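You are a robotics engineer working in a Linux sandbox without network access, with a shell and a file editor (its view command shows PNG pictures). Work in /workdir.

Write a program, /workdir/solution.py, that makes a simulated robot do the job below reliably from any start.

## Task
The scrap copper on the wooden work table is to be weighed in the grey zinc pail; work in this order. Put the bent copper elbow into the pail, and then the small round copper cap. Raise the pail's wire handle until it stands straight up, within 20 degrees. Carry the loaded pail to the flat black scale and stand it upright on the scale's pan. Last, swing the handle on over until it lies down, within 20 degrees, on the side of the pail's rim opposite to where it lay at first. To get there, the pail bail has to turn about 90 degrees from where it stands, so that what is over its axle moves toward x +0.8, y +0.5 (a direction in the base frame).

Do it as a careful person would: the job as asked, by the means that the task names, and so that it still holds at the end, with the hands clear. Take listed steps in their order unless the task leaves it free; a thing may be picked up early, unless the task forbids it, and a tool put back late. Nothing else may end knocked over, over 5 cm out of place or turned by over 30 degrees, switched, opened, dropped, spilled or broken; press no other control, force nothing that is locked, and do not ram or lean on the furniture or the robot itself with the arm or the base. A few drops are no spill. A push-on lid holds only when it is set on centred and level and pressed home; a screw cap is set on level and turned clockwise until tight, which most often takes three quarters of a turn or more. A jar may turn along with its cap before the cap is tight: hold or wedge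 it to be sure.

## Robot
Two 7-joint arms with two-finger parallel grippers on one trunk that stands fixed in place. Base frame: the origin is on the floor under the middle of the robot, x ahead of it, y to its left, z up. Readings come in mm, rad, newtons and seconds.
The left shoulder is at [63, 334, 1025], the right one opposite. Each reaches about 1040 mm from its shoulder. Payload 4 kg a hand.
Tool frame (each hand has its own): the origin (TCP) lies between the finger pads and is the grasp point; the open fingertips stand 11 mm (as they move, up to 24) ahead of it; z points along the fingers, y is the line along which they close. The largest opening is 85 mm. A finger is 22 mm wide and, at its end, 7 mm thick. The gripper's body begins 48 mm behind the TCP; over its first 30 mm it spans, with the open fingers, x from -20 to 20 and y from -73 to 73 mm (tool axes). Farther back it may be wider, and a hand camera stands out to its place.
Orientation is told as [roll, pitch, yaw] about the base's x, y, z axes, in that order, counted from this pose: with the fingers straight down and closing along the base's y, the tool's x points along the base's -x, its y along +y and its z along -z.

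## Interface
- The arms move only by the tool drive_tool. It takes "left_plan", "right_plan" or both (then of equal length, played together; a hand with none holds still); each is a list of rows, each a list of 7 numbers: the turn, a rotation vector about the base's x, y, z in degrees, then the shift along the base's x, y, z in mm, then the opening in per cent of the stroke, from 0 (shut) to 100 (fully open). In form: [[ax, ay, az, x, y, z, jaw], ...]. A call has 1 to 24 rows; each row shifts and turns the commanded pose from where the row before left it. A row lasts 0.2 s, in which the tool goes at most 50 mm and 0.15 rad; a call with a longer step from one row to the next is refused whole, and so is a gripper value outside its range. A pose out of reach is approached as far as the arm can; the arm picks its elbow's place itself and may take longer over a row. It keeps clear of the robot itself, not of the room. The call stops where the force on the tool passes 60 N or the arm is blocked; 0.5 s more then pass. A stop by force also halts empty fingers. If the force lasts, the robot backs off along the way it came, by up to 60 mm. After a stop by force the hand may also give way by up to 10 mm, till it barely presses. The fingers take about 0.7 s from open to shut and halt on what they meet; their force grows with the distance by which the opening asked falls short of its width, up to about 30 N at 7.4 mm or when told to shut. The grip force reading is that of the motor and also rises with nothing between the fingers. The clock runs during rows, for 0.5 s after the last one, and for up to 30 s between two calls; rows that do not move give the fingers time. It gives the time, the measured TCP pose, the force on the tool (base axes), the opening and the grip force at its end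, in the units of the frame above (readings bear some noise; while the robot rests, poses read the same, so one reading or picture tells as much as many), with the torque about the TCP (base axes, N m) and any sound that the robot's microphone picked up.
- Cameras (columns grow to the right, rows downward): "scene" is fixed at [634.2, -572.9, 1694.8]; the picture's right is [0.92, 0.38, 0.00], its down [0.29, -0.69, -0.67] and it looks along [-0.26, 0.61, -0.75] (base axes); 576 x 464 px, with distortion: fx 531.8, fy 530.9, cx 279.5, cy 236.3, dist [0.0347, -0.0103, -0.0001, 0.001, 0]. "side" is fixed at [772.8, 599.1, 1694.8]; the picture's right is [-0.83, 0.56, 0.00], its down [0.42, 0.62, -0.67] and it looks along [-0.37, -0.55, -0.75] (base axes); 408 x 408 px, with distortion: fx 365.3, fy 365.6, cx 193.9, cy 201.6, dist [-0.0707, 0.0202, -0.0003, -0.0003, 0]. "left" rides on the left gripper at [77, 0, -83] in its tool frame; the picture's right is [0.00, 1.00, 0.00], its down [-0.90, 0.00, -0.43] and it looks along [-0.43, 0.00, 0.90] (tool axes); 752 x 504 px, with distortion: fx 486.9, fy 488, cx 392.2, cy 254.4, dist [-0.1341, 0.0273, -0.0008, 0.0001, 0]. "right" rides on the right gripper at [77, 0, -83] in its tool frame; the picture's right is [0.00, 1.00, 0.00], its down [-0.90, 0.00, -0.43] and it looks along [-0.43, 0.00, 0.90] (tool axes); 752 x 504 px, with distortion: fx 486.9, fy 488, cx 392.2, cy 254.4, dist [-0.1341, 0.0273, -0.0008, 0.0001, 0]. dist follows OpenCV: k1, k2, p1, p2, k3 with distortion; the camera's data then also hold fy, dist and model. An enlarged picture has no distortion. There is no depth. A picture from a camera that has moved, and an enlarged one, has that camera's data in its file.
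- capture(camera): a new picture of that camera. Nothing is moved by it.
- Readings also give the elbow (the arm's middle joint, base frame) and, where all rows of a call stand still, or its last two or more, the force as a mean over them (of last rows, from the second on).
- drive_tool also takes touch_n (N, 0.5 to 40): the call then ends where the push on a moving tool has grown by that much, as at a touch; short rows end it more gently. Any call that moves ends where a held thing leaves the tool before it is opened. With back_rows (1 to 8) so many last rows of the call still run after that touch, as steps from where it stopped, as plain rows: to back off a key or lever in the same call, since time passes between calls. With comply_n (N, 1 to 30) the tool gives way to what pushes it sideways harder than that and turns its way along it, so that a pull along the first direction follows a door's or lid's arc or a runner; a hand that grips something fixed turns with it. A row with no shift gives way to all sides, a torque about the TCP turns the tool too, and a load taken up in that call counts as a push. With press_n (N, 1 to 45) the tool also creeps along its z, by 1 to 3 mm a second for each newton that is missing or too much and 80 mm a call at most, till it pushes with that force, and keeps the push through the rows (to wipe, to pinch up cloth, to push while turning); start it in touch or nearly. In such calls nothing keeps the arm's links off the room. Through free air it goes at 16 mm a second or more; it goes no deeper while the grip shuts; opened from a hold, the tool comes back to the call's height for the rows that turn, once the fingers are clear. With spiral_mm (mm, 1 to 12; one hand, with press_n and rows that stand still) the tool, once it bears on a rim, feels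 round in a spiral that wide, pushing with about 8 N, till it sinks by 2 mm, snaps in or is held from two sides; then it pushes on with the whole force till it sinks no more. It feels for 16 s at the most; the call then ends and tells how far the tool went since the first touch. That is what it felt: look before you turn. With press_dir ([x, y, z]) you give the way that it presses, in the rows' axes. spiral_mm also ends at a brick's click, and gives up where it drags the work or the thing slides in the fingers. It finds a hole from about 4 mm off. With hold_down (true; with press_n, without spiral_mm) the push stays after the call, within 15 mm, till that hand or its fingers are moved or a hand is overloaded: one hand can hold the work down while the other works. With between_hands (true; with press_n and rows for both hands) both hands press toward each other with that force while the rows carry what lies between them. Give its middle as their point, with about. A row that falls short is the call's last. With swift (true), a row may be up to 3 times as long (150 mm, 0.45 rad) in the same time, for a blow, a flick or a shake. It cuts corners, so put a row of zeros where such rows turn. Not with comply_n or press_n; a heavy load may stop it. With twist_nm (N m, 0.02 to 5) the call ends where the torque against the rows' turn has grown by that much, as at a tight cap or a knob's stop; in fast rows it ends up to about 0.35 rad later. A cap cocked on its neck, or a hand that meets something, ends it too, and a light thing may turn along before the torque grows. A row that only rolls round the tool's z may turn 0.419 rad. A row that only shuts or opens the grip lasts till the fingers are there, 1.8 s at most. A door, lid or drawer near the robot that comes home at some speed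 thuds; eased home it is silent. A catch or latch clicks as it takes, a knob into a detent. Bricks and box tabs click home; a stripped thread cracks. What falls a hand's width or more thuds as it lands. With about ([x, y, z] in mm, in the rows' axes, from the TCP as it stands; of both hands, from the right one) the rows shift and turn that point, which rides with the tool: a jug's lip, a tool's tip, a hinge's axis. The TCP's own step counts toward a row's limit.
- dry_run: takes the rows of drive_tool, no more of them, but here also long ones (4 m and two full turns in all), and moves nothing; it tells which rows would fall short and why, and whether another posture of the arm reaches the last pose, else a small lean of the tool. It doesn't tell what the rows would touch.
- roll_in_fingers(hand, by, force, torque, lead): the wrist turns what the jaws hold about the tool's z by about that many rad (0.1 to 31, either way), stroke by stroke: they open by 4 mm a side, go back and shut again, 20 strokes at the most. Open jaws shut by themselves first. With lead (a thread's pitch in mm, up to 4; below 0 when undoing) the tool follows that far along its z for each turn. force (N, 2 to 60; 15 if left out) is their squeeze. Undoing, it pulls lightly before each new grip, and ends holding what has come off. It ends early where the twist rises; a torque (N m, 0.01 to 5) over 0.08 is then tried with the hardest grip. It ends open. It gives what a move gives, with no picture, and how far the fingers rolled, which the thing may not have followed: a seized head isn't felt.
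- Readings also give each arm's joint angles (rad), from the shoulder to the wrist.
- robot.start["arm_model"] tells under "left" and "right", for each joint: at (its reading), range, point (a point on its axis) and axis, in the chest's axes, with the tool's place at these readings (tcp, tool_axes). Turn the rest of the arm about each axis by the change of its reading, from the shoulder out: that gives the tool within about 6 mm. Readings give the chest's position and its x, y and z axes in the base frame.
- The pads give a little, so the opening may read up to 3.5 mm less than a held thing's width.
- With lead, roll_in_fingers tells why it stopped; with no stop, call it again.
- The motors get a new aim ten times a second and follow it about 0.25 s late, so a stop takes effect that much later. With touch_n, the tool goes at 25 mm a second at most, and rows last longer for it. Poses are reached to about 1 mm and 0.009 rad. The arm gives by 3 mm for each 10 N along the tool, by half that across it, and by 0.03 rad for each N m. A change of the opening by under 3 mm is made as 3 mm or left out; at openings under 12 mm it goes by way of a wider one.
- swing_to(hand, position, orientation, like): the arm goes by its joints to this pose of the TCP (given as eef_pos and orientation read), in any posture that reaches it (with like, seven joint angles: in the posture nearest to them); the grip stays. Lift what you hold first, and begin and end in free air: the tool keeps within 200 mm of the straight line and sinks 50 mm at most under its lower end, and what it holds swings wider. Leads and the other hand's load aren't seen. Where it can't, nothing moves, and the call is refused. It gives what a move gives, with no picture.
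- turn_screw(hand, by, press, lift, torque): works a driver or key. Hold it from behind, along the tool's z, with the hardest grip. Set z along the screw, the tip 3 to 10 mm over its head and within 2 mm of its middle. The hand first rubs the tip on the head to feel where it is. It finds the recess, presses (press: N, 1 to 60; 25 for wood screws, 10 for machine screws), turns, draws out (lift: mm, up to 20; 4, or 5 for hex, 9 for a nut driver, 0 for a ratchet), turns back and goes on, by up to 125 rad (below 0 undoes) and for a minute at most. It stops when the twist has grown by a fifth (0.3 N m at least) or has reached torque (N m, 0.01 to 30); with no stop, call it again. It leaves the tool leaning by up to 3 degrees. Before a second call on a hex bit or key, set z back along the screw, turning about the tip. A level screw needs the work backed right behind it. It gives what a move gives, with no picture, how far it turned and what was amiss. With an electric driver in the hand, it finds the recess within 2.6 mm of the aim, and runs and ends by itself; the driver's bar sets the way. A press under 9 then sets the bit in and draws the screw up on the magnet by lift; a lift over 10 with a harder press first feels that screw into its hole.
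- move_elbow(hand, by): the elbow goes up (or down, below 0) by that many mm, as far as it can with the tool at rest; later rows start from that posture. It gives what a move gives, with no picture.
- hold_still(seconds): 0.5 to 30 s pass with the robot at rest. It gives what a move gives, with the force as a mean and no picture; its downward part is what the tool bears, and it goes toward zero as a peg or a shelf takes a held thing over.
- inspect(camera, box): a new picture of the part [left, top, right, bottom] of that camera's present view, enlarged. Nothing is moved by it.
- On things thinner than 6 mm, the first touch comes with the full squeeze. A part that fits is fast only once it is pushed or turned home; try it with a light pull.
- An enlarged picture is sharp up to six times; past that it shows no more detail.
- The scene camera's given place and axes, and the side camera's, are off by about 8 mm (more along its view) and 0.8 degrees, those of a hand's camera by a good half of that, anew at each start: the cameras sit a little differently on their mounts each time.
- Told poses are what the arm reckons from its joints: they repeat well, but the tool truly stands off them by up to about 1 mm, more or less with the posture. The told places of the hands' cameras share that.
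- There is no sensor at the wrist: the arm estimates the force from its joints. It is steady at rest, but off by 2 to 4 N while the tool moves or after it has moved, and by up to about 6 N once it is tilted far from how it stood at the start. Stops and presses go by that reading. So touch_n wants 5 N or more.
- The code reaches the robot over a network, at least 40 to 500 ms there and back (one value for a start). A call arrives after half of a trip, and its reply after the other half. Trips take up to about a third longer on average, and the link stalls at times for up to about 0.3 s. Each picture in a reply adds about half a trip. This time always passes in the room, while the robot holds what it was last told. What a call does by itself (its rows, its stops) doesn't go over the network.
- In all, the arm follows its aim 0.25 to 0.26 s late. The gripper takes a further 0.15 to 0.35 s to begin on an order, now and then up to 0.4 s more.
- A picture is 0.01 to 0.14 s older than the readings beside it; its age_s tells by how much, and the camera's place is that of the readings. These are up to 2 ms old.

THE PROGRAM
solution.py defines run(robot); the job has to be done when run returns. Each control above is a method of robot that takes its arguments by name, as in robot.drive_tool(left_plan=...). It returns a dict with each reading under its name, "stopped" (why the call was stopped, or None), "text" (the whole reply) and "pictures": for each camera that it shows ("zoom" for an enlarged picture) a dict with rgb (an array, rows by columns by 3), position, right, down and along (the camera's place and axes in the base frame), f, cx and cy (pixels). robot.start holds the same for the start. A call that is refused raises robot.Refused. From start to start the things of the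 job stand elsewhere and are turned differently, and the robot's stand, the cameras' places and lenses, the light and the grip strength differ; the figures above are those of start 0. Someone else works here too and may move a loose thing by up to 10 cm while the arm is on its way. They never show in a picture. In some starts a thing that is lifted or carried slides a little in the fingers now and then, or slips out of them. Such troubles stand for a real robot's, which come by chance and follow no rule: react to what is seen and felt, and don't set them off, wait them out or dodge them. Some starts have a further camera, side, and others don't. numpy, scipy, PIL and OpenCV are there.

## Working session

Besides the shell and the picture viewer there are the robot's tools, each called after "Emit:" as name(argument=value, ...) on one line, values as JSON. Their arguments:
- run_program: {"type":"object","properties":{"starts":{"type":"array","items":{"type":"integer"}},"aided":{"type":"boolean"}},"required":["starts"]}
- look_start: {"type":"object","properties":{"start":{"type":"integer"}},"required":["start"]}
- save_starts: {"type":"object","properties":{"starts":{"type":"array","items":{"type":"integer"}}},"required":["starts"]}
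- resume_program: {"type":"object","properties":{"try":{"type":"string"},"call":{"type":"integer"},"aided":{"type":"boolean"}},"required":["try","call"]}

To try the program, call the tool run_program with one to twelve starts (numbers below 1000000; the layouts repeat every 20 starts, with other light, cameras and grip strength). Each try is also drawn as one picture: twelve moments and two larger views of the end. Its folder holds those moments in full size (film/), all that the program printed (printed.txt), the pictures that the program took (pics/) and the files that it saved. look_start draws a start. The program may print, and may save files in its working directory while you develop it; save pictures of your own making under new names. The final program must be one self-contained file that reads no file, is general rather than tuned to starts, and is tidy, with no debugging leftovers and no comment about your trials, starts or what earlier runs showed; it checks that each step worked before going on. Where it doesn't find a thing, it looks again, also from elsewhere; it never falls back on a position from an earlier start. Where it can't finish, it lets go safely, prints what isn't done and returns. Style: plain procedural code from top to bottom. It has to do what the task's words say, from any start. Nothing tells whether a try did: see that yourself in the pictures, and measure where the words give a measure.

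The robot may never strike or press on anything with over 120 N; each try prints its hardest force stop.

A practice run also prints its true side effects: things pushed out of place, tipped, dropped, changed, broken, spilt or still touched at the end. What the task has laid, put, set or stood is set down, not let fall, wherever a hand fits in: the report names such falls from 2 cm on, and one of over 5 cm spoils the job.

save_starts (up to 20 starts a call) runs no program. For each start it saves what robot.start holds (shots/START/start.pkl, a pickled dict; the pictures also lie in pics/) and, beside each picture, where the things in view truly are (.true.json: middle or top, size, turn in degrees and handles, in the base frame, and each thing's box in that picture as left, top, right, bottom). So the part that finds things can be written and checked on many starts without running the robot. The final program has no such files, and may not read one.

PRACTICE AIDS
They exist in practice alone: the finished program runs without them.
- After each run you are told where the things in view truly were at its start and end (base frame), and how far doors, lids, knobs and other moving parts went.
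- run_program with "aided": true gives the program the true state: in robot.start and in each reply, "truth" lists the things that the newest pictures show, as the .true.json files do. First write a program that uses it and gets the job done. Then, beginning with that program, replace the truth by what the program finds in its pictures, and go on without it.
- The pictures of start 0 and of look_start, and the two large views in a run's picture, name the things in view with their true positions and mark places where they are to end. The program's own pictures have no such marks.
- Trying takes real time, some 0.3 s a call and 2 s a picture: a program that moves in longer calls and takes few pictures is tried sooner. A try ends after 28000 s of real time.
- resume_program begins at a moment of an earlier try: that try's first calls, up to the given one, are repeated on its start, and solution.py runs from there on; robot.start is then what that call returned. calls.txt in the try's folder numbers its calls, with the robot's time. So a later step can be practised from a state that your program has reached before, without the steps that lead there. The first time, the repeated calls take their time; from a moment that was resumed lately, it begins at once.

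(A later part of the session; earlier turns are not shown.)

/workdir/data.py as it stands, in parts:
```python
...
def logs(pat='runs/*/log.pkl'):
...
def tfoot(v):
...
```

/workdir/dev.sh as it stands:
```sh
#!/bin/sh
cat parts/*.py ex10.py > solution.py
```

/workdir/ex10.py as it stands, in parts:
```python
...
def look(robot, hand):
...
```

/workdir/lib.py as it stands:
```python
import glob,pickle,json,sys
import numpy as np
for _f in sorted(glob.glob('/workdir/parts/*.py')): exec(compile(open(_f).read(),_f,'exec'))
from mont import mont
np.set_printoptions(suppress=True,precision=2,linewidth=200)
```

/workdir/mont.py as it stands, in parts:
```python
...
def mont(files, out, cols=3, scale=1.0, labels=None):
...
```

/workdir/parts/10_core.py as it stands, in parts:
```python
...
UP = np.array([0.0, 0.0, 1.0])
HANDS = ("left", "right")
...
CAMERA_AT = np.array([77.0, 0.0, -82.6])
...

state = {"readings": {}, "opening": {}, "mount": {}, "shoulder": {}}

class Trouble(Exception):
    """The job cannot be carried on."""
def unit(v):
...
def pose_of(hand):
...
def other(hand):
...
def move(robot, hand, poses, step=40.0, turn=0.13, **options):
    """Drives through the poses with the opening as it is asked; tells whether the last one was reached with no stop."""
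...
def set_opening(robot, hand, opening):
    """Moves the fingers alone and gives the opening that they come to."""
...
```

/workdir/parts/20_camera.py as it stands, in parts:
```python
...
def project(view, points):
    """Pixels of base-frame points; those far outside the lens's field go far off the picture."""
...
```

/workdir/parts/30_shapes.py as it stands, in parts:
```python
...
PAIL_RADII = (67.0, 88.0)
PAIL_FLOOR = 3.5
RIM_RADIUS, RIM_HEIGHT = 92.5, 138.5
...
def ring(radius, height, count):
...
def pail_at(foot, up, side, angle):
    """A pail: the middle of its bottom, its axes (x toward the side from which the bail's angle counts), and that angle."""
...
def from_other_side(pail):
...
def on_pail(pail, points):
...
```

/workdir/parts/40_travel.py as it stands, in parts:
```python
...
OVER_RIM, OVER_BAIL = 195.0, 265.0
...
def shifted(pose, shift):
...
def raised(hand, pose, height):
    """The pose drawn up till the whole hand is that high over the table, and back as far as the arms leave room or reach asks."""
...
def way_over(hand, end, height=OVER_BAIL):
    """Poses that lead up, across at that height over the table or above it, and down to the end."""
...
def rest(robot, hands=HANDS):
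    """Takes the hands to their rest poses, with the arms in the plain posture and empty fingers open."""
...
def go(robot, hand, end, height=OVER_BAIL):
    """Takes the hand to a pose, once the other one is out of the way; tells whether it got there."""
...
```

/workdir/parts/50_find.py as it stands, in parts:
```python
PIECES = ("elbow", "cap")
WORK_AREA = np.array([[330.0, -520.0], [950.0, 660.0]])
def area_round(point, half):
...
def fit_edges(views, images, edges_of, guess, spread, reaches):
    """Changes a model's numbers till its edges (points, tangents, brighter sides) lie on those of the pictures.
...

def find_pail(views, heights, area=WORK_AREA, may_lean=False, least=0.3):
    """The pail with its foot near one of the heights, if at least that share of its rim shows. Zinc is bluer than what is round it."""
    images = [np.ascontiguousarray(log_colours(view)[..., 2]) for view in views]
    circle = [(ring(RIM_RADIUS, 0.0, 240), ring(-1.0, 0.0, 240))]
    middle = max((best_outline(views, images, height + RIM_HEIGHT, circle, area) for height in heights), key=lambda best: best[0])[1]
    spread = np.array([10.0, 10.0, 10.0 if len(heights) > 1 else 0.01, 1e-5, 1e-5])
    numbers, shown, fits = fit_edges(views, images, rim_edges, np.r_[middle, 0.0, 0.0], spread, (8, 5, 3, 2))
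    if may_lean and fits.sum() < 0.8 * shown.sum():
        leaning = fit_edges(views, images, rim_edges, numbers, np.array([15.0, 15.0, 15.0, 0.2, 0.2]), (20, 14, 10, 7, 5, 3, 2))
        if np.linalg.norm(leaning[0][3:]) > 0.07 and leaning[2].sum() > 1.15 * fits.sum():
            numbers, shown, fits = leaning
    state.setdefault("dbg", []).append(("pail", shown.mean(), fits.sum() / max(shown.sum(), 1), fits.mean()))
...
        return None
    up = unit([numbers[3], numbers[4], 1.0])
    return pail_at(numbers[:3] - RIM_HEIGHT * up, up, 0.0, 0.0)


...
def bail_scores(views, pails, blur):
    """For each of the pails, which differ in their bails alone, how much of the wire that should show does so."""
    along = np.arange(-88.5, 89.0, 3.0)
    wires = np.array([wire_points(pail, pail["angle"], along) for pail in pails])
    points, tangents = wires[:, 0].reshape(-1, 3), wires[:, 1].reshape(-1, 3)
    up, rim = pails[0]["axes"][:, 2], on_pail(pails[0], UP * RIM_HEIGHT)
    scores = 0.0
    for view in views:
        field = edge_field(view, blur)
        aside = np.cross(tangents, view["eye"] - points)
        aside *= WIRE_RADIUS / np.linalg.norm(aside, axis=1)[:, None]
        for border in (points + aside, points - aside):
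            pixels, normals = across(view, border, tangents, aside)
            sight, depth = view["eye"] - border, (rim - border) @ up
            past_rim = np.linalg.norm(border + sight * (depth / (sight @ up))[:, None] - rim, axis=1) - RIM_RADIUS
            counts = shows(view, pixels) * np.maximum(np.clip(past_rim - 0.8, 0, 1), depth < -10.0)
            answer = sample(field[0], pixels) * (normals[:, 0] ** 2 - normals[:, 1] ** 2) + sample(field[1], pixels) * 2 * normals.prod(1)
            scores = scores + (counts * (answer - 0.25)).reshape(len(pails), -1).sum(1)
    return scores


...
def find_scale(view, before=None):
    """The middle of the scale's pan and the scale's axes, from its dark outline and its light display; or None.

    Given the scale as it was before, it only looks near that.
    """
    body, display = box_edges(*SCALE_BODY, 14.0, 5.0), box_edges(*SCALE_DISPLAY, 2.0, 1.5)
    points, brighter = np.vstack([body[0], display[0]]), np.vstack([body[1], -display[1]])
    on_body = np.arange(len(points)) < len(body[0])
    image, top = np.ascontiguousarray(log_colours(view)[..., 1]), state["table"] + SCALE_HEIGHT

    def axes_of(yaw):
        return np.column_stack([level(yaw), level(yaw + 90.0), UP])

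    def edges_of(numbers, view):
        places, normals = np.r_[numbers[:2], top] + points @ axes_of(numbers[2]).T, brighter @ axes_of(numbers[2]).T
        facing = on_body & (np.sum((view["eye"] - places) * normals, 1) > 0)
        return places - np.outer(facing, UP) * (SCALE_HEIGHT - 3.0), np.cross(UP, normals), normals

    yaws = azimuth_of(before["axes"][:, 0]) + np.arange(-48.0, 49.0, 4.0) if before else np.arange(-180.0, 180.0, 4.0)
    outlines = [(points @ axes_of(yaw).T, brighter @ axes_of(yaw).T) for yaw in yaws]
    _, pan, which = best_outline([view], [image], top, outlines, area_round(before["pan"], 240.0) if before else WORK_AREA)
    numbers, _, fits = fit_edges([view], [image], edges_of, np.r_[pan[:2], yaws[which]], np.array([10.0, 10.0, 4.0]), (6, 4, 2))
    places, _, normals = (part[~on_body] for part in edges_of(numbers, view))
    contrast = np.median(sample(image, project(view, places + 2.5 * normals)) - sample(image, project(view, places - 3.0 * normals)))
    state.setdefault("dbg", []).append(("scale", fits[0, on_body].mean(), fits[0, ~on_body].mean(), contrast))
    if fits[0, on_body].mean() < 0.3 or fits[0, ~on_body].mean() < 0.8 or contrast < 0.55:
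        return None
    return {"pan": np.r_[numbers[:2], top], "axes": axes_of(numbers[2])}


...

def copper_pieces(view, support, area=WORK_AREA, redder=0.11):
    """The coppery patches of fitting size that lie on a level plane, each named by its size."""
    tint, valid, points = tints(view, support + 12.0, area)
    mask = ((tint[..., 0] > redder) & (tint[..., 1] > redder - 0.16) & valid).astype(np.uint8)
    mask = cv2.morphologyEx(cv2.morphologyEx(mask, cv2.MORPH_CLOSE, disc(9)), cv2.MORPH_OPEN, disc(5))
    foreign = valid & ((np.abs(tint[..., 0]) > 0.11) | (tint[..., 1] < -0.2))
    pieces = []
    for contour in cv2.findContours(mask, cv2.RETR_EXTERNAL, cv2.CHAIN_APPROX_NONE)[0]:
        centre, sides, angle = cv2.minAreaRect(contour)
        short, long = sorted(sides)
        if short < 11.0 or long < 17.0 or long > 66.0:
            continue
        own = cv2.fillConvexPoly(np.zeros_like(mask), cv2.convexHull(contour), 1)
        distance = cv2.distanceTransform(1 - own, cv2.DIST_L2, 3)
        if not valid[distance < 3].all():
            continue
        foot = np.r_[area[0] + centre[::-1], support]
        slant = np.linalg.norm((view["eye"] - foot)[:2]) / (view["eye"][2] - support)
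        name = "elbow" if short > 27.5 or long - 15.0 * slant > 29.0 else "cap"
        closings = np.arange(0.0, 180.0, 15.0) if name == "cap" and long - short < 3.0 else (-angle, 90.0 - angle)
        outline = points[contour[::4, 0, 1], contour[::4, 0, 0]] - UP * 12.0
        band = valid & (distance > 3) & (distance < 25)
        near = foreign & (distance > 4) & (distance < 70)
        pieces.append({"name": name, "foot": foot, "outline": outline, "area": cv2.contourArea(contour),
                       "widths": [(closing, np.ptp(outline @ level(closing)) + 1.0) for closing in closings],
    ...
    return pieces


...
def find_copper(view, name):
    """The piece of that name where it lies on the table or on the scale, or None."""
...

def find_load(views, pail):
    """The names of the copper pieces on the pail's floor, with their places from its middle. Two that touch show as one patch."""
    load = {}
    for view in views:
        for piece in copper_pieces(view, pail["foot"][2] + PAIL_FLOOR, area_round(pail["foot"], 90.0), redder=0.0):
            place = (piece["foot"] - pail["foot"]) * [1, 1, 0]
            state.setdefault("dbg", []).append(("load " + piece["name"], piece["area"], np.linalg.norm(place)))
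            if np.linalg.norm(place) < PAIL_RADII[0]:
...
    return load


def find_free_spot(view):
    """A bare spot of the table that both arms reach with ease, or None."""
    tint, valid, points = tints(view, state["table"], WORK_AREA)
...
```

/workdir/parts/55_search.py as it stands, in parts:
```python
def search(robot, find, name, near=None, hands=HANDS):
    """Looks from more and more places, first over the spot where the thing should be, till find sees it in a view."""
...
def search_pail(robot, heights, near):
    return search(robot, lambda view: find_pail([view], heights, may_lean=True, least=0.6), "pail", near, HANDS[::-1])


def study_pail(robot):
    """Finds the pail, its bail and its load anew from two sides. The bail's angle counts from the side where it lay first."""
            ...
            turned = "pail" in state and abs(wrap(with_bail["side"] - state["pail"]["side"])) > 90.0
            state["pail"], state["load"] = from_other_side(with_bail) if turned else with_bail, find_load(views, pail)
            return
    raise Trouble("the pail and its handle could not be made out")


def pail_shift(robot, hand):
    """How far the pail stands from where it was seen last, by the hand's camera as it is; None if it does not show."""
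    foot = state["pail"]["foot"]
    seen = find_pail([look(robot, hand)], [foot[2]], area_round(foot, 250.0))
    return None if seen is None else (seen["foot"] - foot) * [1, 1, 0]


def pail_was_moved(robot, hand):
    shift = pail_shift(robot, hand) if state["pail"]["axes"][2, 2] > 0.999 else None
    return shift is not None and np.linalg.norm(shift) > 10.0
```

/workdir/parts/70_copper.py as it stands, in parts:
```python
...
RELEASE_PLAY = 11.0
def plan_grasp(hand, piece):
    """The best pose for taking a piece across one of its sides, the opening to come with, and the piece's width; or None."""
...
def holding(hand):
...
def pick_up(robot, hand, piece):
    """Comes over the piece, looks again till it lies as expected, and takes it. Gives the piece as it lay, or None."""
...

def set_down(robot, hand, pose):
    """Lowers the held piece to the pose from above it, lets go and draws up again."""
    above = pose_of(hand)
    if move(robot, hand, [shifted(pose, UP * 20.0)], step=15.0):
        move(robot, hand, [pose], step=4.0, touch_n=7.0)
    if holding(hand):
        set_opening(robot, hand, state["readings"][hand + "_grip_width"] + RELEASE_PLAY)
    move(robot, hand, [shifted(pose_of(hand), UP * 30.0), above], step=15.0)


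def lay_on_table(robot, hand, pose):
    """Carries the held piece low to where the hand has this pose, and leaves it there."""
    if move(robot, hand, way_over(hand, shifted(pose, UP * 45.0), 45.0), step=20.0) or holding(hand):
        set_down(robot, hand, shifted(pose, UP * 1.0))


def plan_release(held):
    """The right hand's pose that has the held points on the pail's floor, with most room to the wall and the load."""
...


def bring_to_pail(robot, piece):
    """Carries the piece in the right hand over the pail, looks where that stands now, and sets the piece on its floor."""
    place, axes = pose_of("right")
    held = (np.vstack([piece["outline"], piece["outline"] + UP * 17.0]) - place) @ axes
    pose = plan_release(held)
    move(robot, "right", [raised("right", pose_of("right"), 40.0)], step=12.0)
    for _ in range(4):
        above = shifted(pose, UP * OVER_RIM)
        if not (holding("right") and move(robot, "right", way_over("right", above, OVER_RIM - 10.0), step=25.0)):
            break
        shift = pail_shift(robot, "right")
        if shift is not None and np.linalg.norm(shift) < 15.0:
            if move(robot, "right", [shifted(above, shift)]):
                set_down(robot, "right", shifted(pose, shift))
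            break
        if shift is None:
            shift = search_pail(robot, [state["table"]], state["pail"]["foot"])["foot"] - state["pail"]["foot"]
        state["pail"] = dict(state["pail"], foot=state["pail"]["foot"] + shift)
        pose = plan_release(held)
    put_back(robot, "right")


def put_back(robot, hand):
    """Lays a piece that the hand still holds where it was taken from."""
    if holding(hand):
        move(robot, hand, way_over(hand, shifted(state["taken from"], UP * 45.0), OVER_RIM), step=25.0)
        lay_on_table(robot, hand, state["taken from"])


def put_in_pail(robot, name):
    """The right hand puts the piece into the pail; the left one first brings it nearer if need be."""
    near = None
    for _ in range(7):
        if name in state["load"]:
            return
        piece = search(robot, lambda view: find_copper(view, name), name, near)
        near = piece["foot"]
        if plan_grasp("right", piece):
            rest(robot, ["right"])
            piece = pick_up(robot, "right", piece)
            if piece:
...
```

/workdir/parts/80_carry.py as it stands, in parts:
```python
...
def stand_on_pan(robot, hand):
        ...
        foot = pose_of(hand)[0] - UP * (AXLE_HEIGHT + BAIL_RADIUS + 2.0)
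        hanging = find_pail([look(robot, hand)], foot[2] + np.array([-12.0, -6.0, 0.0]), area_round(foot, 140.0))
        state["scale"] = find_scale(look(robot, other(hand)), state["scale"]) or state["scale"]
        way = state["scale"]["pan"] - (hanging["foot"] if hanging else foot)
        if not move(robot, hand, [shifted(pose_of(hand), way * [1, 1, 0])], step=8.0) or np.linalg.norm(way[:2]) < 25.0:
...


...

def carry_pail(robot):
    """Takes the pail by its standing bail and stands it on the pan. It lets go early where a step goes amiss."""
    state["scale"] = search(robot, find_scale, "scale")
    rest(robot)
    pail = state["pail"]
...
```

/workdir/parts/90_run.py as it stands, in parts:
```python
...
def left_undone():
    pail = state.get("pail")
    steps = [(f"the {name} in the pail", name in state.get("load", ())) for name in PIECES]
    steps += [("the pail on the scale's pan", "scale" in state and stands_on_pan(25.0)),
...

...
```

View /workdir/runs/020_start15/film.png

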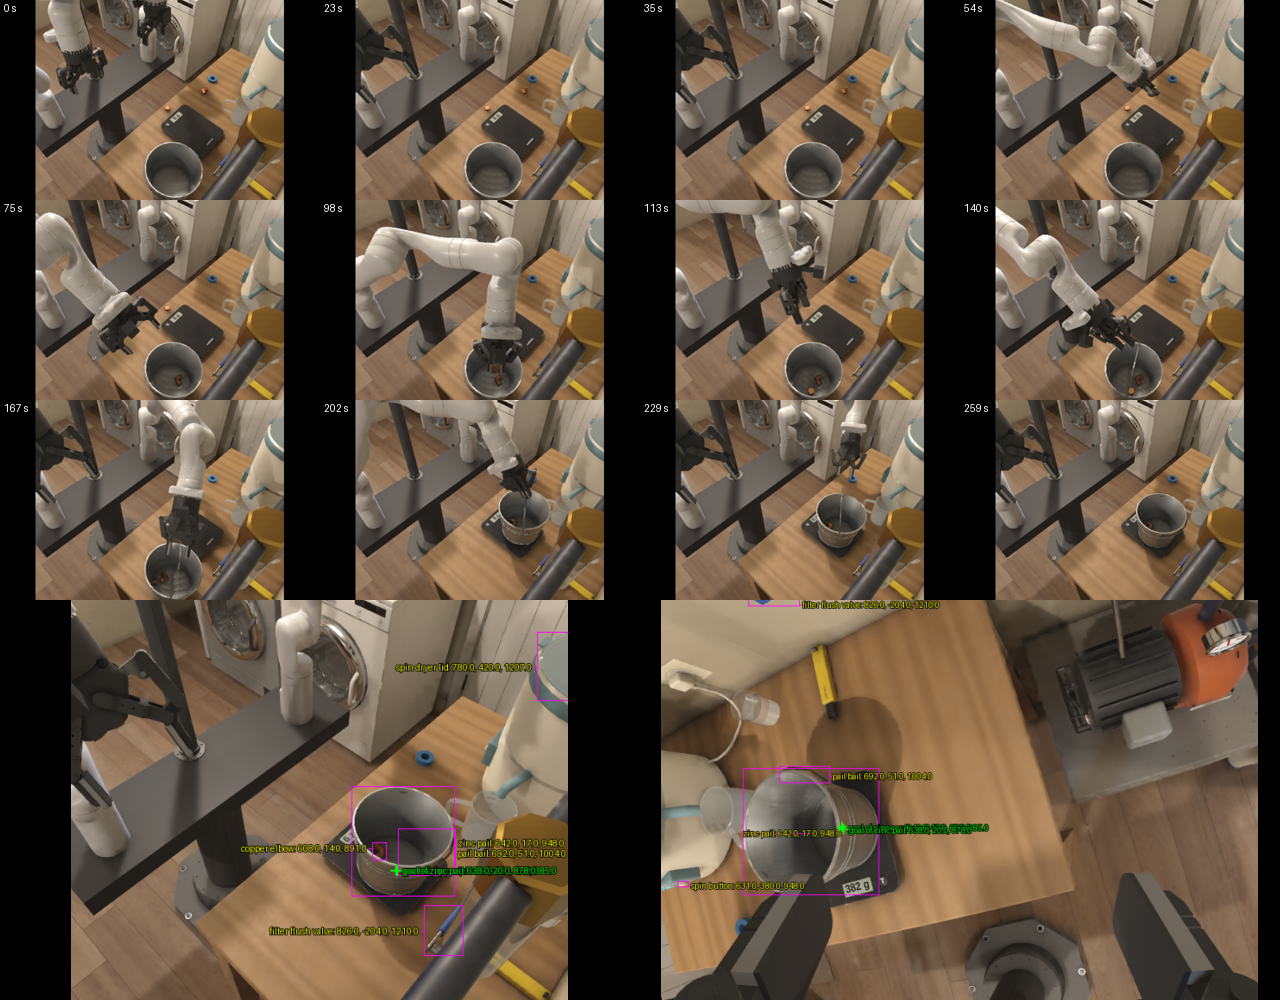

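```bash
cd /workdir && cat > t.py <<'EOF'
from data import *
ims=[];labs=[]
for name,L in logs('runs/0[12][05-9]*/log.pkl'):
    for i,v in enumerate(L):
        if v['where'].startswith(('pail_shift','stand_on')) and 'state' in v and v['dbg'] and v['dbg'][0][0]=='pail':
            state.update(v['state']); foot=state['pail']['foot']; state['dbg']=[]
            if v['where'].startswith('stand'):
                foot=v['tool'][0]-UP*225; seen=find_pail([v],foot[2]+np.array([-12.,-6,0]),area_round(foot,140.))
            else: seen=find_pail([v],[foot[2]],area_round(foot,250.))
            err=None if seen is None else seen['foot']-tfoot(v)
            if err is None or np.abs(err).max()>3.5:
                print(name,i,v['where'][:36],err,np.array(state['dbg'][0][1:]),'tilt',v['K']['zinc pail'].get('tilt'))
                if not v['where'].startswith('stand'):
                    im=v['rgb'][:,:,::-1].copy()
                    for f,c in ((tfoot(v),(0,255,0)),(None if seen is None else seen['foot'],(0,0,255))):
                        if f is not None:
                            for q in project(v,f+ring(92.5,138.5,60)): cv2.circle(im,tuple(int(a) for a in q),1,c,-1)
                    ims.append(im); labs.append(f'{name} {i}')
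mont(ims[:6],'view/log.png',2,0.85,labs)
EOF
python t.py
```

```text
015_start16 17 pail_shift/pail_was_moved/swing_bail [-0.21  5.68  0.49] [0.78 0.88 0.68] tilt 0
016_start6 16 pail_shift/pail_was_moved/swing_bail None [0.68 0.57 0.39] tilt 0
017_start14 23 pail_shift/pail_was_moved/swing_bail [-0.55  3.74  0.65] [0.75 1.   0.75] tilt 0
020_start14 15 pail_shift/pail_was_moved/swing_bail [ 3.84 11.67  0.58] [0.62 0.8  0.49] tilt 0
020_start14 18 pail_shift/pail_was_moved/swing_bail [ 2.57 10.69  1.05] [0.62 0.76 0.47] tilt 0
020_start15 18 pail_shift/pail_was_moved/carry_pail [ 1.14 -5.34 -0.22] [0.59 0.85 0.5 ] tilt 0
020_start19 14 pail_shift/pail_was_moved/swing_bail None [0.88 0.57 0.5 ] tilt 0
```

View /workdir/view/log.png

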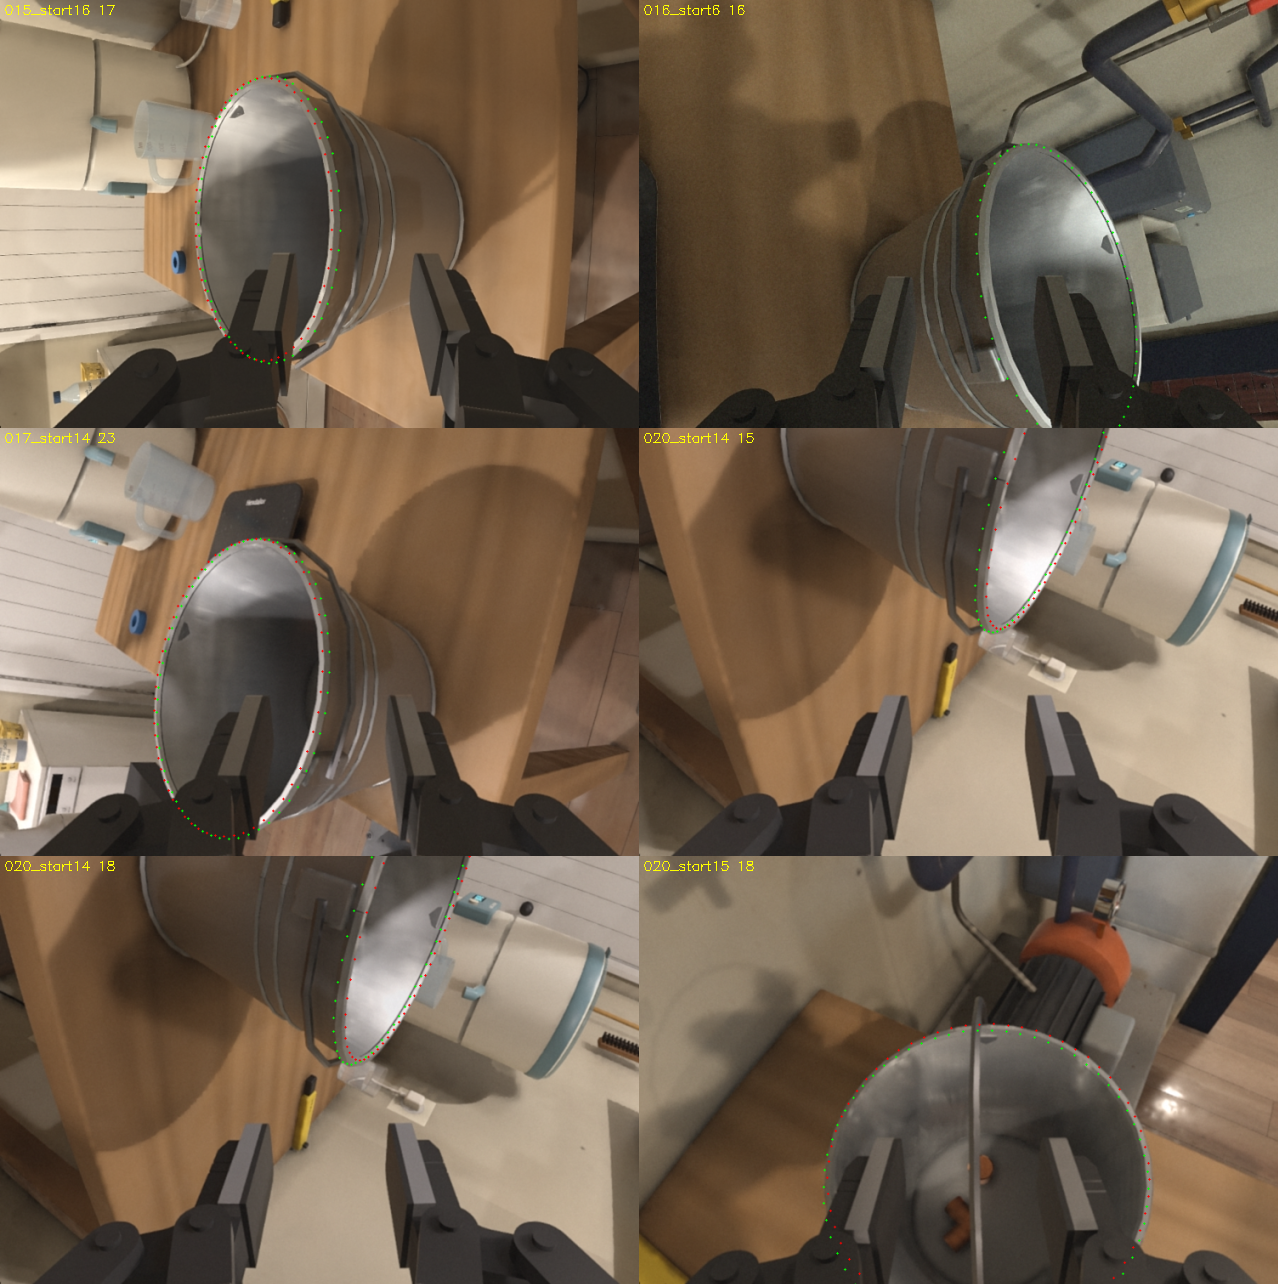

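```bash
cd /workdir && python - <<'EOF'
p='parts/50_find.py'; s=open(p).read()
s=s.replace("may_lean=False, least=0.3):","may_lean=False, least=0.6):")
s=s.replace("if fits.sum() < 0.62 * shown.sum() or fits.mean() < least:","if fits.sum() < 0.5 * shown.sum() or fits.mean() < least:")
open(p,'w').write(s)
p='parts/55_search.py'; s=open(p).read()
s=s.replace("heights, may_lean=True, least=0.6)","heights, may_lean=True)")
s=s.replace("area_round(foot, 250.0))","area_round(foot, 250.0), least=0.3)")
a=s.index("def pail_was_moved")
s=s[:a]+'''def pail_was_moved(robot, hand):
    """Whether the hand's camera fails to show the pail in its place. A flat view tells little along the line of sight."""
    if state["pail"]["axes"][2, 2] < 0.999:
        return False
    shift = pail_shift(robot, hand)
    place, axes = pose_of(hand)
    sight = unit(on_pail(state["pail"], UP * RIM_HEIGHT) - place - axes @ CAMERA_AT)
    return shift is None or np.linalg.norm(shift) > 20.0 or np.linalg.norm(np.cross(shift, sight)) > 9.0
'''
open(p,'w').write(s)
p='parts/80_carry.py'; s=open(p).read()
s=s.replace("area_round(foot, 140.0))","area_round(foot, 140.0), least=0.3)")
open(p,'w').write(s)
EOF
grep -n "16[0-9]\.\|15[5-9]\." runs/020_start15/calls.txt
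cat > solution.py <<'EOF'
import numpy as np
def run(robot):
    r=robot.start
    print(r['time'],r['left_eef_pos'],r['left_grip_width'],r['left_grip_force'],r['left_ft_force'])
    for k in range(8):
        r=robot.drive_tool(left_plan=[[0,0,0,0,0,5.6,0]])
        t=robot.capture(camera='left')['truth']; T={a['name']:a for a in t}
        print(r['time'],r['left_eef_pos'],r['left_grip_width'],r['left_grip_force'],r['left_ft_force'],r['stopped'],T['zinc pail']['centre'],T['pail bail']['now'],T['pail bail']['handles'])
EOF
```

```text
69:69 157.8 s drive_tool
70:70 158.1 s capture
71:71 160.3 s drive_tool
72:72 162.0 s drive_tool
73:73 164.9 s drive_tool
74:74 167.1 s drive_tool
75:75 168.9 s drive_tool
```

Emit:
resume_program(try="runs/020_start15", call=72, aided=true)

```text
start 15: the program ran to its end; ended at 175 s after 16 calls; force stops 0; side effects: zinc pail was let fall 5 cm into its place; picture: runs/021_start15/film.png
truly, at the start (base frame, mm): copper elbow middle [528.0, 238.0, 869.0], turned -119.0 degrees; zinc pail middle [703.0, -208.0, 930.0], turned 118.0 degrees; pipe cap middle [470.0, 34.0, 867.0], turned 3.0 degrees; pail bail middle [649.0, -237.0, 986.0], turned to -0.0 degrees (shut 0.0, open 180.0); kitchen scale pan top [638.0, 20.0, 878.0], turned -90.0 degrees; kitchen scale tare button middle [534.0, -35.0, 879.0], slid to -0.0 (shut 0.0, open 2.0); kitchen scale middle [620.0, 20.0, 869.0], turned -90.0 degrees; filter flush valve middle [826.0, -204.0, 1210.0], turned to 0.0 degrees (shut 0.0, open 90.0)
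truly, at the end (base frame, mm): copper elbow middle [722.0, -176.0, 873.0], turned -23.0 degrees; zinc pail middle [699.0, -208.0, 930.0], turned 124.0 degrees; pipe cap middle [673.0, -160.0, 875.0], turned 54.0 degrees; pail bail middle [749.0, -173.0, 986.0], turned to 180.0 degrees (shut 0.0, open 180.0); kitchen scale pan top [638.0, 20.0, 878.0], turned -90.0 degrees; filter flush valve middle [826.0, -204.0, 1210.0], turned to 0.0 degrees (shut 0.0, open 90.0); main water valve middle [826.0, -400.0, 1160.0], turned to 90.0 degrees (shut 0.0, open 90.0); kitchen scale tare button middle [534.0, -35.0, 879.0], slid to -0.0 (shut 0.0, open 2.0); kitchen scale middle [620.0, 20.0, 869.0], turned -90.0 degrees; water tester middle [923.0, -10.0, 868.0], turned 180.0 degrees; tester switch middle [989.0, -10.0, 880.0], slid to 0.0 (shut 0.0, open 12.0)
truly, parts that move: pail bail turns from 0 (shut) to 180 (open) degrees: -0 at the start, -0 to 180 on the way, 180 at the end; kitchen scale tare button slides from 0 (shut) to 2 (open) mm: -0 at the start, -0 to -0 on the way, -0 at the end; filter flush valve turns from 0 (shut) to 90 (open) degrees: 0 at the start, 0 to 0 on the way, 0 at the end; spin dryer lid turns from 0 (shut) to 95 (open) degrees: -0 at the start, -0 to -0 on the way, -0 at the end; spin button slides from 0 (shut) to 3 (open) mm: -0 at the start, -0 to -0 on the way, -0 at the end; main water valve turns from 0 (shut) to 90 (open) degrees: 90 at the start, 90 to 90 on the way, 90 at the end; dehumidifier switch turns from 0 (shut) to 50 (open) degrees: -0 at the start, -0 to -0 on the way, -0 at the end; tester switch slides from 0 (shut) to 12 (open) mm: 0 at the start, 0 to 0 on the way, 0 at the end
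162.0 [705.3, -205.6, 1082.3] 4.3 22.4 [-3.4, 1.4, -0.2]
163.0 [705.5, -205.3, 1086.9] 4.3 22.1 [-3.7, 1.6, -4.2] None [706.0, -208.0, 934.0] 90.0 [[707.0, -207.0, 1088.0]]
164.7 [705.6, -205.1, 1093.8] 4.3 22.3 [-1.5, 1.2, -4.8] None [706.0, -207.0, 941.0] 89.7 [[707.0, -206.0, 1094.0]]
166.2 [705.7, -205.3, 1099.3] 4.3 21.5 [-2.2, 1.2, -4.0] None [707.0, -208.0, 947.0] 89.4 [[707.0, -206.0, 1100.0]]
167.7 [705.0, -205.1, 1105.1] 4.3 22.3 [-3.2, 1.4, -5.5] None [706.0, -207.0, 953.0] 89.1 [[707.0, -206.0, 1106.0]]
169.2 [705.0, -205.4, 1110.5] 4.3 22.2 [-2.1, 3.2, -3.0] None [707.0, -207.0, 958.0] 89.1 [[707.0, -206.0, 1111.0]]
170.7 [705.7, -205.6, 1115.9] 4.3 22.4 [-3.7, 1.5, -3.1] None [707.0, -208.0, 963.0] 89.0 [[707.0, -207.0, 1116.0]]
172.2 [705.0, -205.6, 1121.1] 4.3 22.7 [-4.1, 0.9, -4.5] None [707.0, -207.0, 969.0] 88.7 [[707.0, -206.0, 1122.0]]
174.3 [705.6, -205.4, 1127.3] 0.0 18.1 [-2.3, 0.7, -0.7] stopped in row 1 (left hand): the held thing left the tool; the commanded pose is now the measured one [699.0, -208.0, 930.0] 180.0 [[779.0, -153.0, 986.0]]
```

```bash
cd /workdir && python - <<'EOF'
p='parts/50_find.py'; s=open(p).read()
s=s.replace("numbers, _, fits = fit_edges([view], [image], edges_of","numbers, shown, fits = fit_edges([view], [image], edges_of")
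s=s.replace('''("scale", fits[0, on_body].mean(), fits[0, ~on_body].mean(), contrast))''','''("scale", fits[0, on_body].mean(), fits[0, ~on_body].mean(), shown[0, ~on_body].mean(), contrast, *numbers))''')
open(p,'w').write(s)
EOF
cat > t.py <<'EOF'
from data import *
rows=[]
for name,L in logs('runs/0[12][05-9]*/log.pkl'):
    if 'state' not in L[0]: continue
    pan=np.array(L[0]['K']['kitchen scale pan']['top'])
    for i,v in enumerate(L):
        if v['where'].startswith(('search','stand_on','watch/search')) or i>len(L)-3:
            state['dbg']=[]; find_scale(v,dict(pan=pan,axes=np.eye(3))); d=state['dbg'][0][1:]
            err=np.linalg.norm(np.array(d[4:6])-pan[:2])
            rows.append((err,*d[:4],name,i,v['hand'],v['where'][:20]))
pickle.dump(rows,open('view/scale_rows.pkl','wb'))
good=[r for r in rows if r[0]<7]; bad=[r for r in rows if r[0]>=7]
print(len(good),len(bad))
print('good, weakest'); 
for r in sorted(good,key=lambda r:r[1]+r[2])[:25]: print(np.array(r[:5]),r[5:])
print('bad, strongest')
for r in sorted(bad,key=lambda r:-r[1]-r[2])[:14]: print(np.array(r[:5]),r[5:])
EOF
python t.py
```

```text
172 39
good, weakest
[3.37 0.35 0.   0.   0.  ] ('016_start6', 6, 'left', 'watch/search/put_in_')
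[ 6.13  0.53  0.07  0.07 -0.  ] ('016_start3', 0, 'right', 'search/search_pail/s')
[5.33 0.15 0.46 1.   0.09] ('016_start5', 22, 'right', 'stand_on_pan/carry_p')
[2.28 0.68 0.   0.   0.1 ] ('017_start11', 0, 'right', 'search/search_pail/s')
[2.09 0.32 0.41 1.   0.11] ('016_start5', 28, 'right', 'watch/study_pail/wei')
[5.55 0.21 0.54 1.   0.14] ('017_start12', 25, 'right', 'watch/study_pail/wei')
[3.45 0.29 0.46 1.   0.11] ('020_start18', 25, 'right', 'watch/study_pail/wei')
[3.46 0.54 0.32 0.32 0.21] ('015_start16', 12, 'left', 'search/put_in_pail')
[3.8  0.55 0.32 0.32 0.22] ('015_start16', 20, 'left', 'search/carry_pail/we')
[2.78 0.38 0.49 1.   0.12] ('016_start3', 24, 'left', 'watch/study_pail/wei')
[4.05 0.56 0.32 0.32 0.19] ('015_start16', 7, 'left', 'search/put_in_pail')
[6.99 0.34 0.54 1.   0.15] ('016_start6', 27, 'right', 'watch/study_pail/wei')
[0.65 0.4  0.48 0.48 1.05] ('015_start16', 22, 'left', 'watch/search/carry_p')
[3.47 0.47 0.53 1.   0.14] ('020_start17', 25, 'right', 'watch/study_pail/wei')
[1.09 0.51 0.54 0.54 1.01] ('016_start5', 23, 'left', 'stand_on_pan/carry_p')
[1.41 0.54 0.52 0.52 0.88] ('017_start10', 0, 'right', 'search/search_pail/s')
[6.23 0.35 0.76 1.   1.04] ('020_start8', 26, 'right', 'watch/study_pail/wei')
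[2.47 0.54 0.64 1.   0.28] ('020_start19', 24, 'left', 'watch/study_pail/wei')
[1.84 0.26 0.96 1.   1.07] ('017_start12', 24, 'right', 'watch/study_pail/wei')
[3.66 0.29 0.93 1.   1.12] ('016_start5', 27, 'right', 'watch/study_pail/wei')
[1.47 0.24 1.   1.   1.15] ('016_start2', 24, 'right', 'watch/study_pail/wei')
[2.98 0.32 0.91 0.91 1.12] ('020_start18', 24, 'right', 'watch/study_pail/wei')
[0.65 0.66 0.58 0.58 1.04] ('016_start5', 3, 'left', 'search/prepare')
[2.63 0.78 0.46 0.46 0.93] ('020_start19', 0, 'right', 'search/search_pail/s')
[1.44 0.67 0.58 0.58 1.04] ('016_start5', 11, 'left', 'search/put_in_pail')
bad, strongest
[7.15 0.51 0.75 0.75 0.89] ('015_start0', 20, 'right', 'stand_on_pan/carry_p')
[12.21  0.27  0.66  1.    0.27] ('015_start16', 30, 'left', 'watch/study_pail/wei')
[8.35 0.24 0.64 1.   0.2 ] ('020_start1', 25, 'right', 'watch/study_pail/wei')
[11.46  0.29  0.57  1.    0.16] ('016_start2', 25, 'right', 'watch/study_pail/wei')
[11.83  0.31  0.51  1.    0.12] ('017_start14', 35, 'right', 'watch/study_pail/wei')
[9.08 0.21 0.6  1.   0.21] ('017_start11', 24, 'left', 'watch/study_pail/wei')
[9.35 0.2  0.57 1.   0.18] ('017_start9', 25, 'right', 'watch/study_pail/wei')
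[10.68  0.26  0.5   1.    0.12] ('020_start8', 27, 'right', 'watch/study_pail/wei')
[8.54 0.32 0.43 1.   0.1 ] ('020_start15', 29, 'right', 'watch/study_pail/wei')
[220.01   0.22   0.5    1.     0.07] ('015_start16', 21, 'right', 'search/carry_pail/we')
[210.6    0.06   0.63   1.     0.12] ('020_start15', 23, 'right', 'stand_on_pan/carry_p')
[12.47  0.28  0.39  1.    0.1 ] ('015_start0', 25, 'right', 'watch/study_pail/wei')
[179.6    0.12   0.55   0.93   0.19] ('016_start3', 19, 'right', 'stand_on_pan/carry_p')
[204.5    0.18   0.46   1.     0.08] ('017_start10', 25, 'right', 'watch/study_pail/wei')
```

```bash
cd /workdir && python - <<'EOF'
p='parts/50_find.py'; s=open(p).read()
s=s.replace("numbers, shown, fits = fit_edges([view], [image], edges_of","numbers, _, fits = fit_edges([view], [image], edges_of")
s=s.replace('''fits[0, ~on_body].mean(), shown[0, ~on_body].mean(), contrast, *numbers))''','''fits[0, ~on_body].mean(), contrast))''')
s=s.replace("fits[0, ~on_body].mean() < 0.8 or","fits[0, ~on_body].mean() < 0.5 or")
open(p,'w').write(s)

p='parts/55_search.py'; s=open(p).read()
s=s.replace('''            state["pail"], state["load"] = from_other_side(with_bail) if turned else with_bail, find_load(views, pail)
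''','''            state["pail"] = from_other_side(with_bail) if turned else with_bail
            state["load"].update(find_load(views, pail))
''')
s+='''

def check_scale(robot, hands=HANDS):
    """Looks where the scale stands now, with the first of the hands' cameras that shows it."""
    for hand in hands:
        seen = find_scale(look(robot, hand), state["scale"])
        if seen:
            state["scale"] = seen
            return
'''
open(p,'w').write(s)

p='parts/10_core.py'; s=open(p).read()
s=s.replace('"shoulder": {}}','"shoulder": {}, "load": {}}')
open(p,'w').write(s)

p='parts/80_carry.py'; s=open(p).read()
s=s.replace('''        state["scale"] = find_scale(look(robot, other(hand)), state["scale"]) or state["scale"]
''','''        check_scale(robot, [other(hand)])
''')
open(p,'w').write(s)

p='parts/90_run.py'; s=open(p).read()
s=s.replace('''            carry_pail(robot)
''','''            carry_pail(robot)
            rest(robot)
            check_scale(robot)
''')
s=s.replace('name in state.get("load", ())','name in state["load"]')
open(p,'w').write(s)

p='parts/70_copper.py'; s=open(p).read()
a=s.index("def set_down"); b=s.index("def plan_release")
s=s[:a]+'''def set_down(robot, hand, pose):
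    """Lowers the held piece to the pose from above it, lets go unless something was in the way, and draws up again."""
    above = pose_of(hand)
    if move(robot, hand, [shifted(pose, UP * 20.0)], step=15.0, touch_n=12.0):
        move(robot, hand, [pose], step=4.0, touch_n=7.0)
    if holding(hand) and pose_of(hand)[0][2] < pose[0][2] + 24.0:
        set_opening(robot, hand, state["readings"][hand + "_grip_width"] + RELEASE_PLAY)
    move(robot, hand, [shifted(pose_of(hand), UP * 15.0), above], step=15.0)


def lay_on_table(robot, hand, pose, height):
    """Carries the held piece at that height to where the hand has this pose, and leaves it there."""
    if move(robot, hand, way_over(hand, shifted(pose, UP * 45.0), height), step=20.0):
        set_down(robot, hand, shifted(pose, UP * 1.0))


'''+s[b:]
a=s.index("def bring_to_pail")
s=s[:a]+'''def bring_to_pail(robot, piece):
    """Carries the piece in the right hand over the pail, looks where that stands now, and sets the piece on its floor."""
    place, axes = pose_of("right")
    held = (np.vstack([piece["outline"], piece["outline"] + UP * 17.0]) - place) @ axes
    move(robot, "right", [raised("right", pose_of("right"), 40.0)], step=12.0)
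    for _ in range(4):
        if not holding("right"):
            return
        pose, foot = plan_release(held), state["pail"]["foot"]
        above = shifted(pose, UP * OVER_RIM)
        if not move(robot, "right", way_over("right", above, OVER_RIM - 10.0), step=25.0):
            return
        shift = pail_shift(robot, "right")
        if shift is None:
            shift = search_pail(robot, [foot[2]], foot)["foot"] - foot
        elif np.linalg.norm(shift) < 15.0 and move(robot, "right", [shifted(above, shift)]):
            set_down(robot, "right", shifted(pose, shift))
        state["pail"] = dict(state["pail"], foot=foot + shift)


def put_back(robot, hand):
    """Lays a piece that the hand still holds where it was taken from."""
    if holding(hand):
        lay_on_table(robot, hand, state["taken from"], OVER_RIM)


def seek_piece(view, name):
    """The piece where it lies outside the pail, or its place on the pail's floor, or None."""
    state["load"].update(find_load([view], state["pail"]))
    return {"foot": state["pail"]["foot"]} if name in state["load"] else find_copper(view, name)


def put_in_pail(robot, name):
    """The right hand puts the piece into the pail; the left one first brings it nearer if need be."""
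    near = None
    for _ in range(7):
        if name in state["load"]:
            return
        piece = search(robot, lambda view: find_copper(view, name), name, near)
        hand = next((hand for hand in HANDS[::-1] if plan_grasp(hand, piece)), None)
        if hand is None:
            raise Trouble(f"the {name} is out of reach")
        spot = search(robot, find_free_spot, "free spot on the table")["foot"] if hand == "left" else None
        rest(robot)
        near, piece = piece["foot"], pick_up(robot, hand, piece)
        if piece is None:
            continue
        if hand == "left":
            lay_on_table(robot, hand, shifted(pose_of(hand), spot - piece["foot"]), 45.0)
        else:
            bring_to_pail(robot, piece)
        put_back(robot, hand)
        study_pail(robot)
        near = None
    if name not in state["load"]:
        raise Trouble(f"the {name} could not be put into the pail")
'''
open(p,'w').write(s)
EOF
```

```text
(no output)
```

```bash
cd /workdir && python - <<'EOF'
p='parts/70_copper.py'; s=open(p).read()
a=s.index("def set_down"); b=s.index("def lay_on_table")
s=s[:a]+'''def set_down(robot, hand, pose):
    """Lowers the held piece to the pose, lets go unless something was in the way, and draws up. Tells whether it let go."""
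    above = pose_of(hand)
    if move(robot, hand, [shifted(pose, UP * 20.0)], step=15.0, touch_n=12.0):
        move(robot, hand, [pose], step=4.0, touch_n=7.0)
    arrived = holding(hand) and pose_of(hand)[0][2] < pose[0][2] + 24.0
    if arrived:
        set_opening(robot, hand, state["readings"][hand + "_grip_width"] + RELEASE_PLAY)
    move(robot, hand, [shifted(pose_of(hand), UP * 15.0), above], step=15.0)
    return arrived


'''+s[b:]
a=s.index("def bring_to_pail")
s=s[:a]+'''def bring_to_pail(robot, piece):
    """Carries the piece in the right hand over the pail, looks where that stands now, and sets the piece on its floor.

    Gives the place from the floor's middle where it let go, or None.
    """
    place, axes = pose_of("right")
    held = (np.vstack([piece["outline"], piece["outline"] + UP * 17.0]) - place) @ axes
    move(robot, "right", [raised("right", pose_of("right"), 40.0)], step=12.0)
    for _ in range(4):
        pose, foot = plan_release(held), state["pail"]["foot"]
        above = shifted(pose, UP * OVER_RIM)
        if not (holding("right") and move(robot, "right", way_over("right", above, OVER_RIM - 10.0), step=25.0)):
            return None
        shift = pail_shift(robot, "right")
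        if shift is None:
            shift = search_pail(robot, [foot[2]], foot)["foot"] - foot
        elif np.linalg.norm(shift) < 15.0 and move(robot, "right", [shifted(above, shift)]):
            if set_down(robot, "right", shifted(pose, shift)):
                return (pose[0] + pose[1] @ held.mean(0) - foot) * [1, 1, 0]
        state["pail"] = dict(state["pail"], foot=foot + shift)
    return None


def put_back(robot, hand):
    """Lays a piece that the hand still holds where it was taken from."""
    if holding(hand):
        lay_on_table(robot, hand, state["taken from"], OVER_RIM)


def put_in_pail(robot, name):
    """The right hand puts the piece into the pail; the left one first brings it nearer if need be.

    A piece that does not show in the pail counts as in it only if it was let go there and shows nowhere else.
    """
    near, let_go_at = None, None
    for _ in range(7):
        try:
            piece = search(robot, lambda view: find_copper(view, name), name, near)
        except Trouble:
            if let_go_at is None:
                raise
            state["load"][name] = let_go_at
            return
        hand = next((hand for hand in HANDS[::-1] if plan_grasp(hand, piece)), None)
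        if hand is None:
            raise Trouble(f"the {name} is out of reach")
        spot = search(robot, find_free_spot, "free spot on the table")["foot"] if hand == "left" else None
        rest(robot)
        near, piece, let_go_at = piece["foot"], pick_up(robot, hand, piece), None
        if piece is None:
            continue
        if hand == "left":
            lay_on_table(robot, hand, shifted(pose_of(hand), spot - piece["foot"]), 45.0)
        else:
            let_go_at = bring_to_pail(robot, piece)
        put_back(robot, hand)
        study_pail(robot)
        if name in state["load"]:
            return
        near = None
    raise Trouble(f"the {name} could not be put into the pail")
'''
open(p,'w').write(s)
p='parts/50_find.py'; s=open(p).read()
s=s.replace("def copper_pieces(view, support, area=WORK_AREA, redder=0.11):","def copper_pieces(view, support, area=WORK_AREA, redder=0.11, longest=66.0):")
s=s.replace("long > 66.0","long > longest")
s=s.replace('''"area": cv2.contourArea(contour),''','''"area": cv2.contourArea(contour), "length": long,''')
s=s.replace("redder=0.0):","redder=0.0, longest=85.0):")
s=s.replace('''piece["area"], np.linalg.norm(place)))''','''piece["area"], np.linalg.norm(place), piece["length"]))''')
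s=s.replace('''                load.update({name: place for name in (PIECES if piece["area"] > 930.0 else [piece["name"]])})''','''                merged = piece["area"] > 900.0 and piece["length"] > 46.0
                load.update({name: place for name in (PIECES if merged else [piece["name"]])})''')
open(p,'w').write(s)
EOF
cat > t.py <<'EOF'
from data import *
E=[];C=[]
for name,L in logs('runs/0[12][05-9]*/log.pkl'):
    if 'state' not in L[0]: continue
    for i,v in enumerate(L):
        if v['where'].startswith('watch/study'):
            state['dbg']=[]; l=find_load([v],pail_at(tfoot(v),UP,0,0))
            T=[n for n,m in (('elbow','copper elbow'),('cap','pipe cap')) if m in v['K'] and np.linalg.norm((np.array(v['K'][m]['centre'])-tfoot(v))[:2])<70]
            d=[x for x in state['dbg'] if x[2]<67]
            if sorted(l)!=sorted(T) or len(d)!=len(T): print(name,i,T,[(x[0],int(x[1]),int(x[2]),int(x[3])) for x in state['dbg'] if x[2]<85], v['K']['pail bail']['now'])
            else:
                for x in d: (E if 'elb' in x[0] else C).append(x[1:])
for A in(E,C): print(len(A),np.min(A,0),np.max(A,0))
EOF
python t.py
```

```text
015_start0 15 ['elbow', 'cap'] [('load cap', 382, 29, 24), ('load cap', 444, 14, 28)] 91.4
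016_start6 24 ['elbow', 'cap'] [('load cap', 356, 30, 21), ('load cap', 541, 26, 30)] 95.3
016_start7 15 ['elbow', 'cap'] [('load elbow', 1169, 9, 74)] 91.2
017_start11 12 ['elbow', 'cap'] [('load elbow', 1157, 31, 60)] -0.0
017_start11 13 ['elbow', 'cap'] [('load elbow', 1190, 31, 61)] -0.0
017_start11 16 ['elbow', 'cap'] [('load elbow', 1175, 32, 61)] 90.4
017_start11 21 ['elbow', 'cap'] [('load elbow', 1072, 33, 60)] 91.4
017_start11 24 ['elbow', 'cap'] [('load elbow', 1045, 33, 59)] 180.0
017_start12 21 ['elbow', 'cap'] [('load elbow', 739, 18, 35)] 94.6
017_start14 12 ['elbow'] [] -0.0
017_start14 13 ['elbow'] [] -0.0
020_start15 25 ['elbow', 'cap'] [('load elbow', 669, 35, 33)] 83.5
208 [396.5   14.13  31.89] [779.5   38.71  43.84]
164 [205.5   25.9   18.38] [425.    59.86  25.49]
```

```bash
cd /workdir && python - <<'EOF'
p='parts/50_find.py'; s=open(p).read()
a=s.index("def find_load"); b=s.index("def find_free_spot")
s=s[:a]+'''def find_load(view, pail):
    """The copper on the pail's floor, by name, with its places from the middle. Two pieces that touch show as one patch.

    The elbow goes in first, so a small patch with no elbow beside it is not taken for the cap.
    """
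    load = {}
    for piece in copper_pieces(view, pail["foot"][2] + PAIL_FLOOR, area_round(pail["foot"], 90.0), redder=0.0, longest=85.0):
        place = (piece["foot"] - pail["foot"]) * [1, 1, 0]
        if np.linalg.norm(place) < PAIL_RADII[0]:
            state.setdefault("dbg", []).append(("load " + piece["name"], piece["area"], np.linalg.norm(place), piece["length"]))
            merged = piece["area"] > 900.0 and piece["length"] > 46.0
            load.update({name: place for name in (PIECES if merged else [piece["name"]])})
    return load if "elbow" in load else {}


'''+s[b:]
open(p,'w').write(s)
p='parts/55_search.py'; s=open(p).read()
s=s.replace('''            state["load"].update(find_load(views, pail))
''','''            for view in views:
                state["load"].update(find_load(view, pail))
''')
open(p,'w').write(s)
EOF
./dev.sh; python -c "import solution"
cat > events.py <<'EOF'
import pickle,sys,numpy as np
for run in sys.argv[1:]:
    L=pickle.load(open(run+'/log.pkl','rb')); last={}; out=[]
    for i,v in enumerate(L):
        for n,t in v['T'].items():
            c=np.array(t.get('centre',t.get('top')))
            if n in last and np.linalg.norm(c-last[n][1])>6 and 'bail' not in n and 'button' not in n:
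                w=[x['where'].split('/')[0][:10] for x in L[last[n][0]:i+1]]
                if n in('copper elbow','pipe cap') and np.linalg.norm((c-np.array(v['K']['zinc pail']['centre']))[:2])<90: pass
                elif n in('copper elbow','pipe cap') and c[2]>950: pass
                elif n=='zinc pail' and ('stand_on_p' in w): pass
                else: out.append(f"  {n} view {last[n][0]}->{i} {last[n][1]} -> {c} {w[0]}..{w[-1]}")
            last[n]=(i,c)
    print(run,len(L),'views'); print('\n'.join(out)) if out else None
EOF
python events.py runs/01[5-7]* runs/020*
```

```text
runs/015_start0 26 views
runs/015_start16 32 views
  copper elbow view 6->7 [600. 471. 869.] -> [543. 223. 869.] pick_up..search
runs/016_start2 26 views
runs/016_start3 26 views
runs/016_start4 28 views
runs/016_start5 29 views
runs/016_start6 28 views
  zinc pail view 16->17 [ 631. -257.  930.] -> [ 629. -263.  930.] pail_shift..watch
runs/016_start7 26 views
runs/017_start10 26 views
runs/017_start11 26 views
runs/017_start12 26 views
runs/017_start13 26 views
runs/017_start14 36 views
runs/017_start9 26 views
runs/020_start1 26 views
runs/020_start14 34 views
runs/020_start15 30 views
runs/020_start17 26 views
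runs/020_start18 26 views
runs/020_start19 26 views
runs/020_start8 28 views
```

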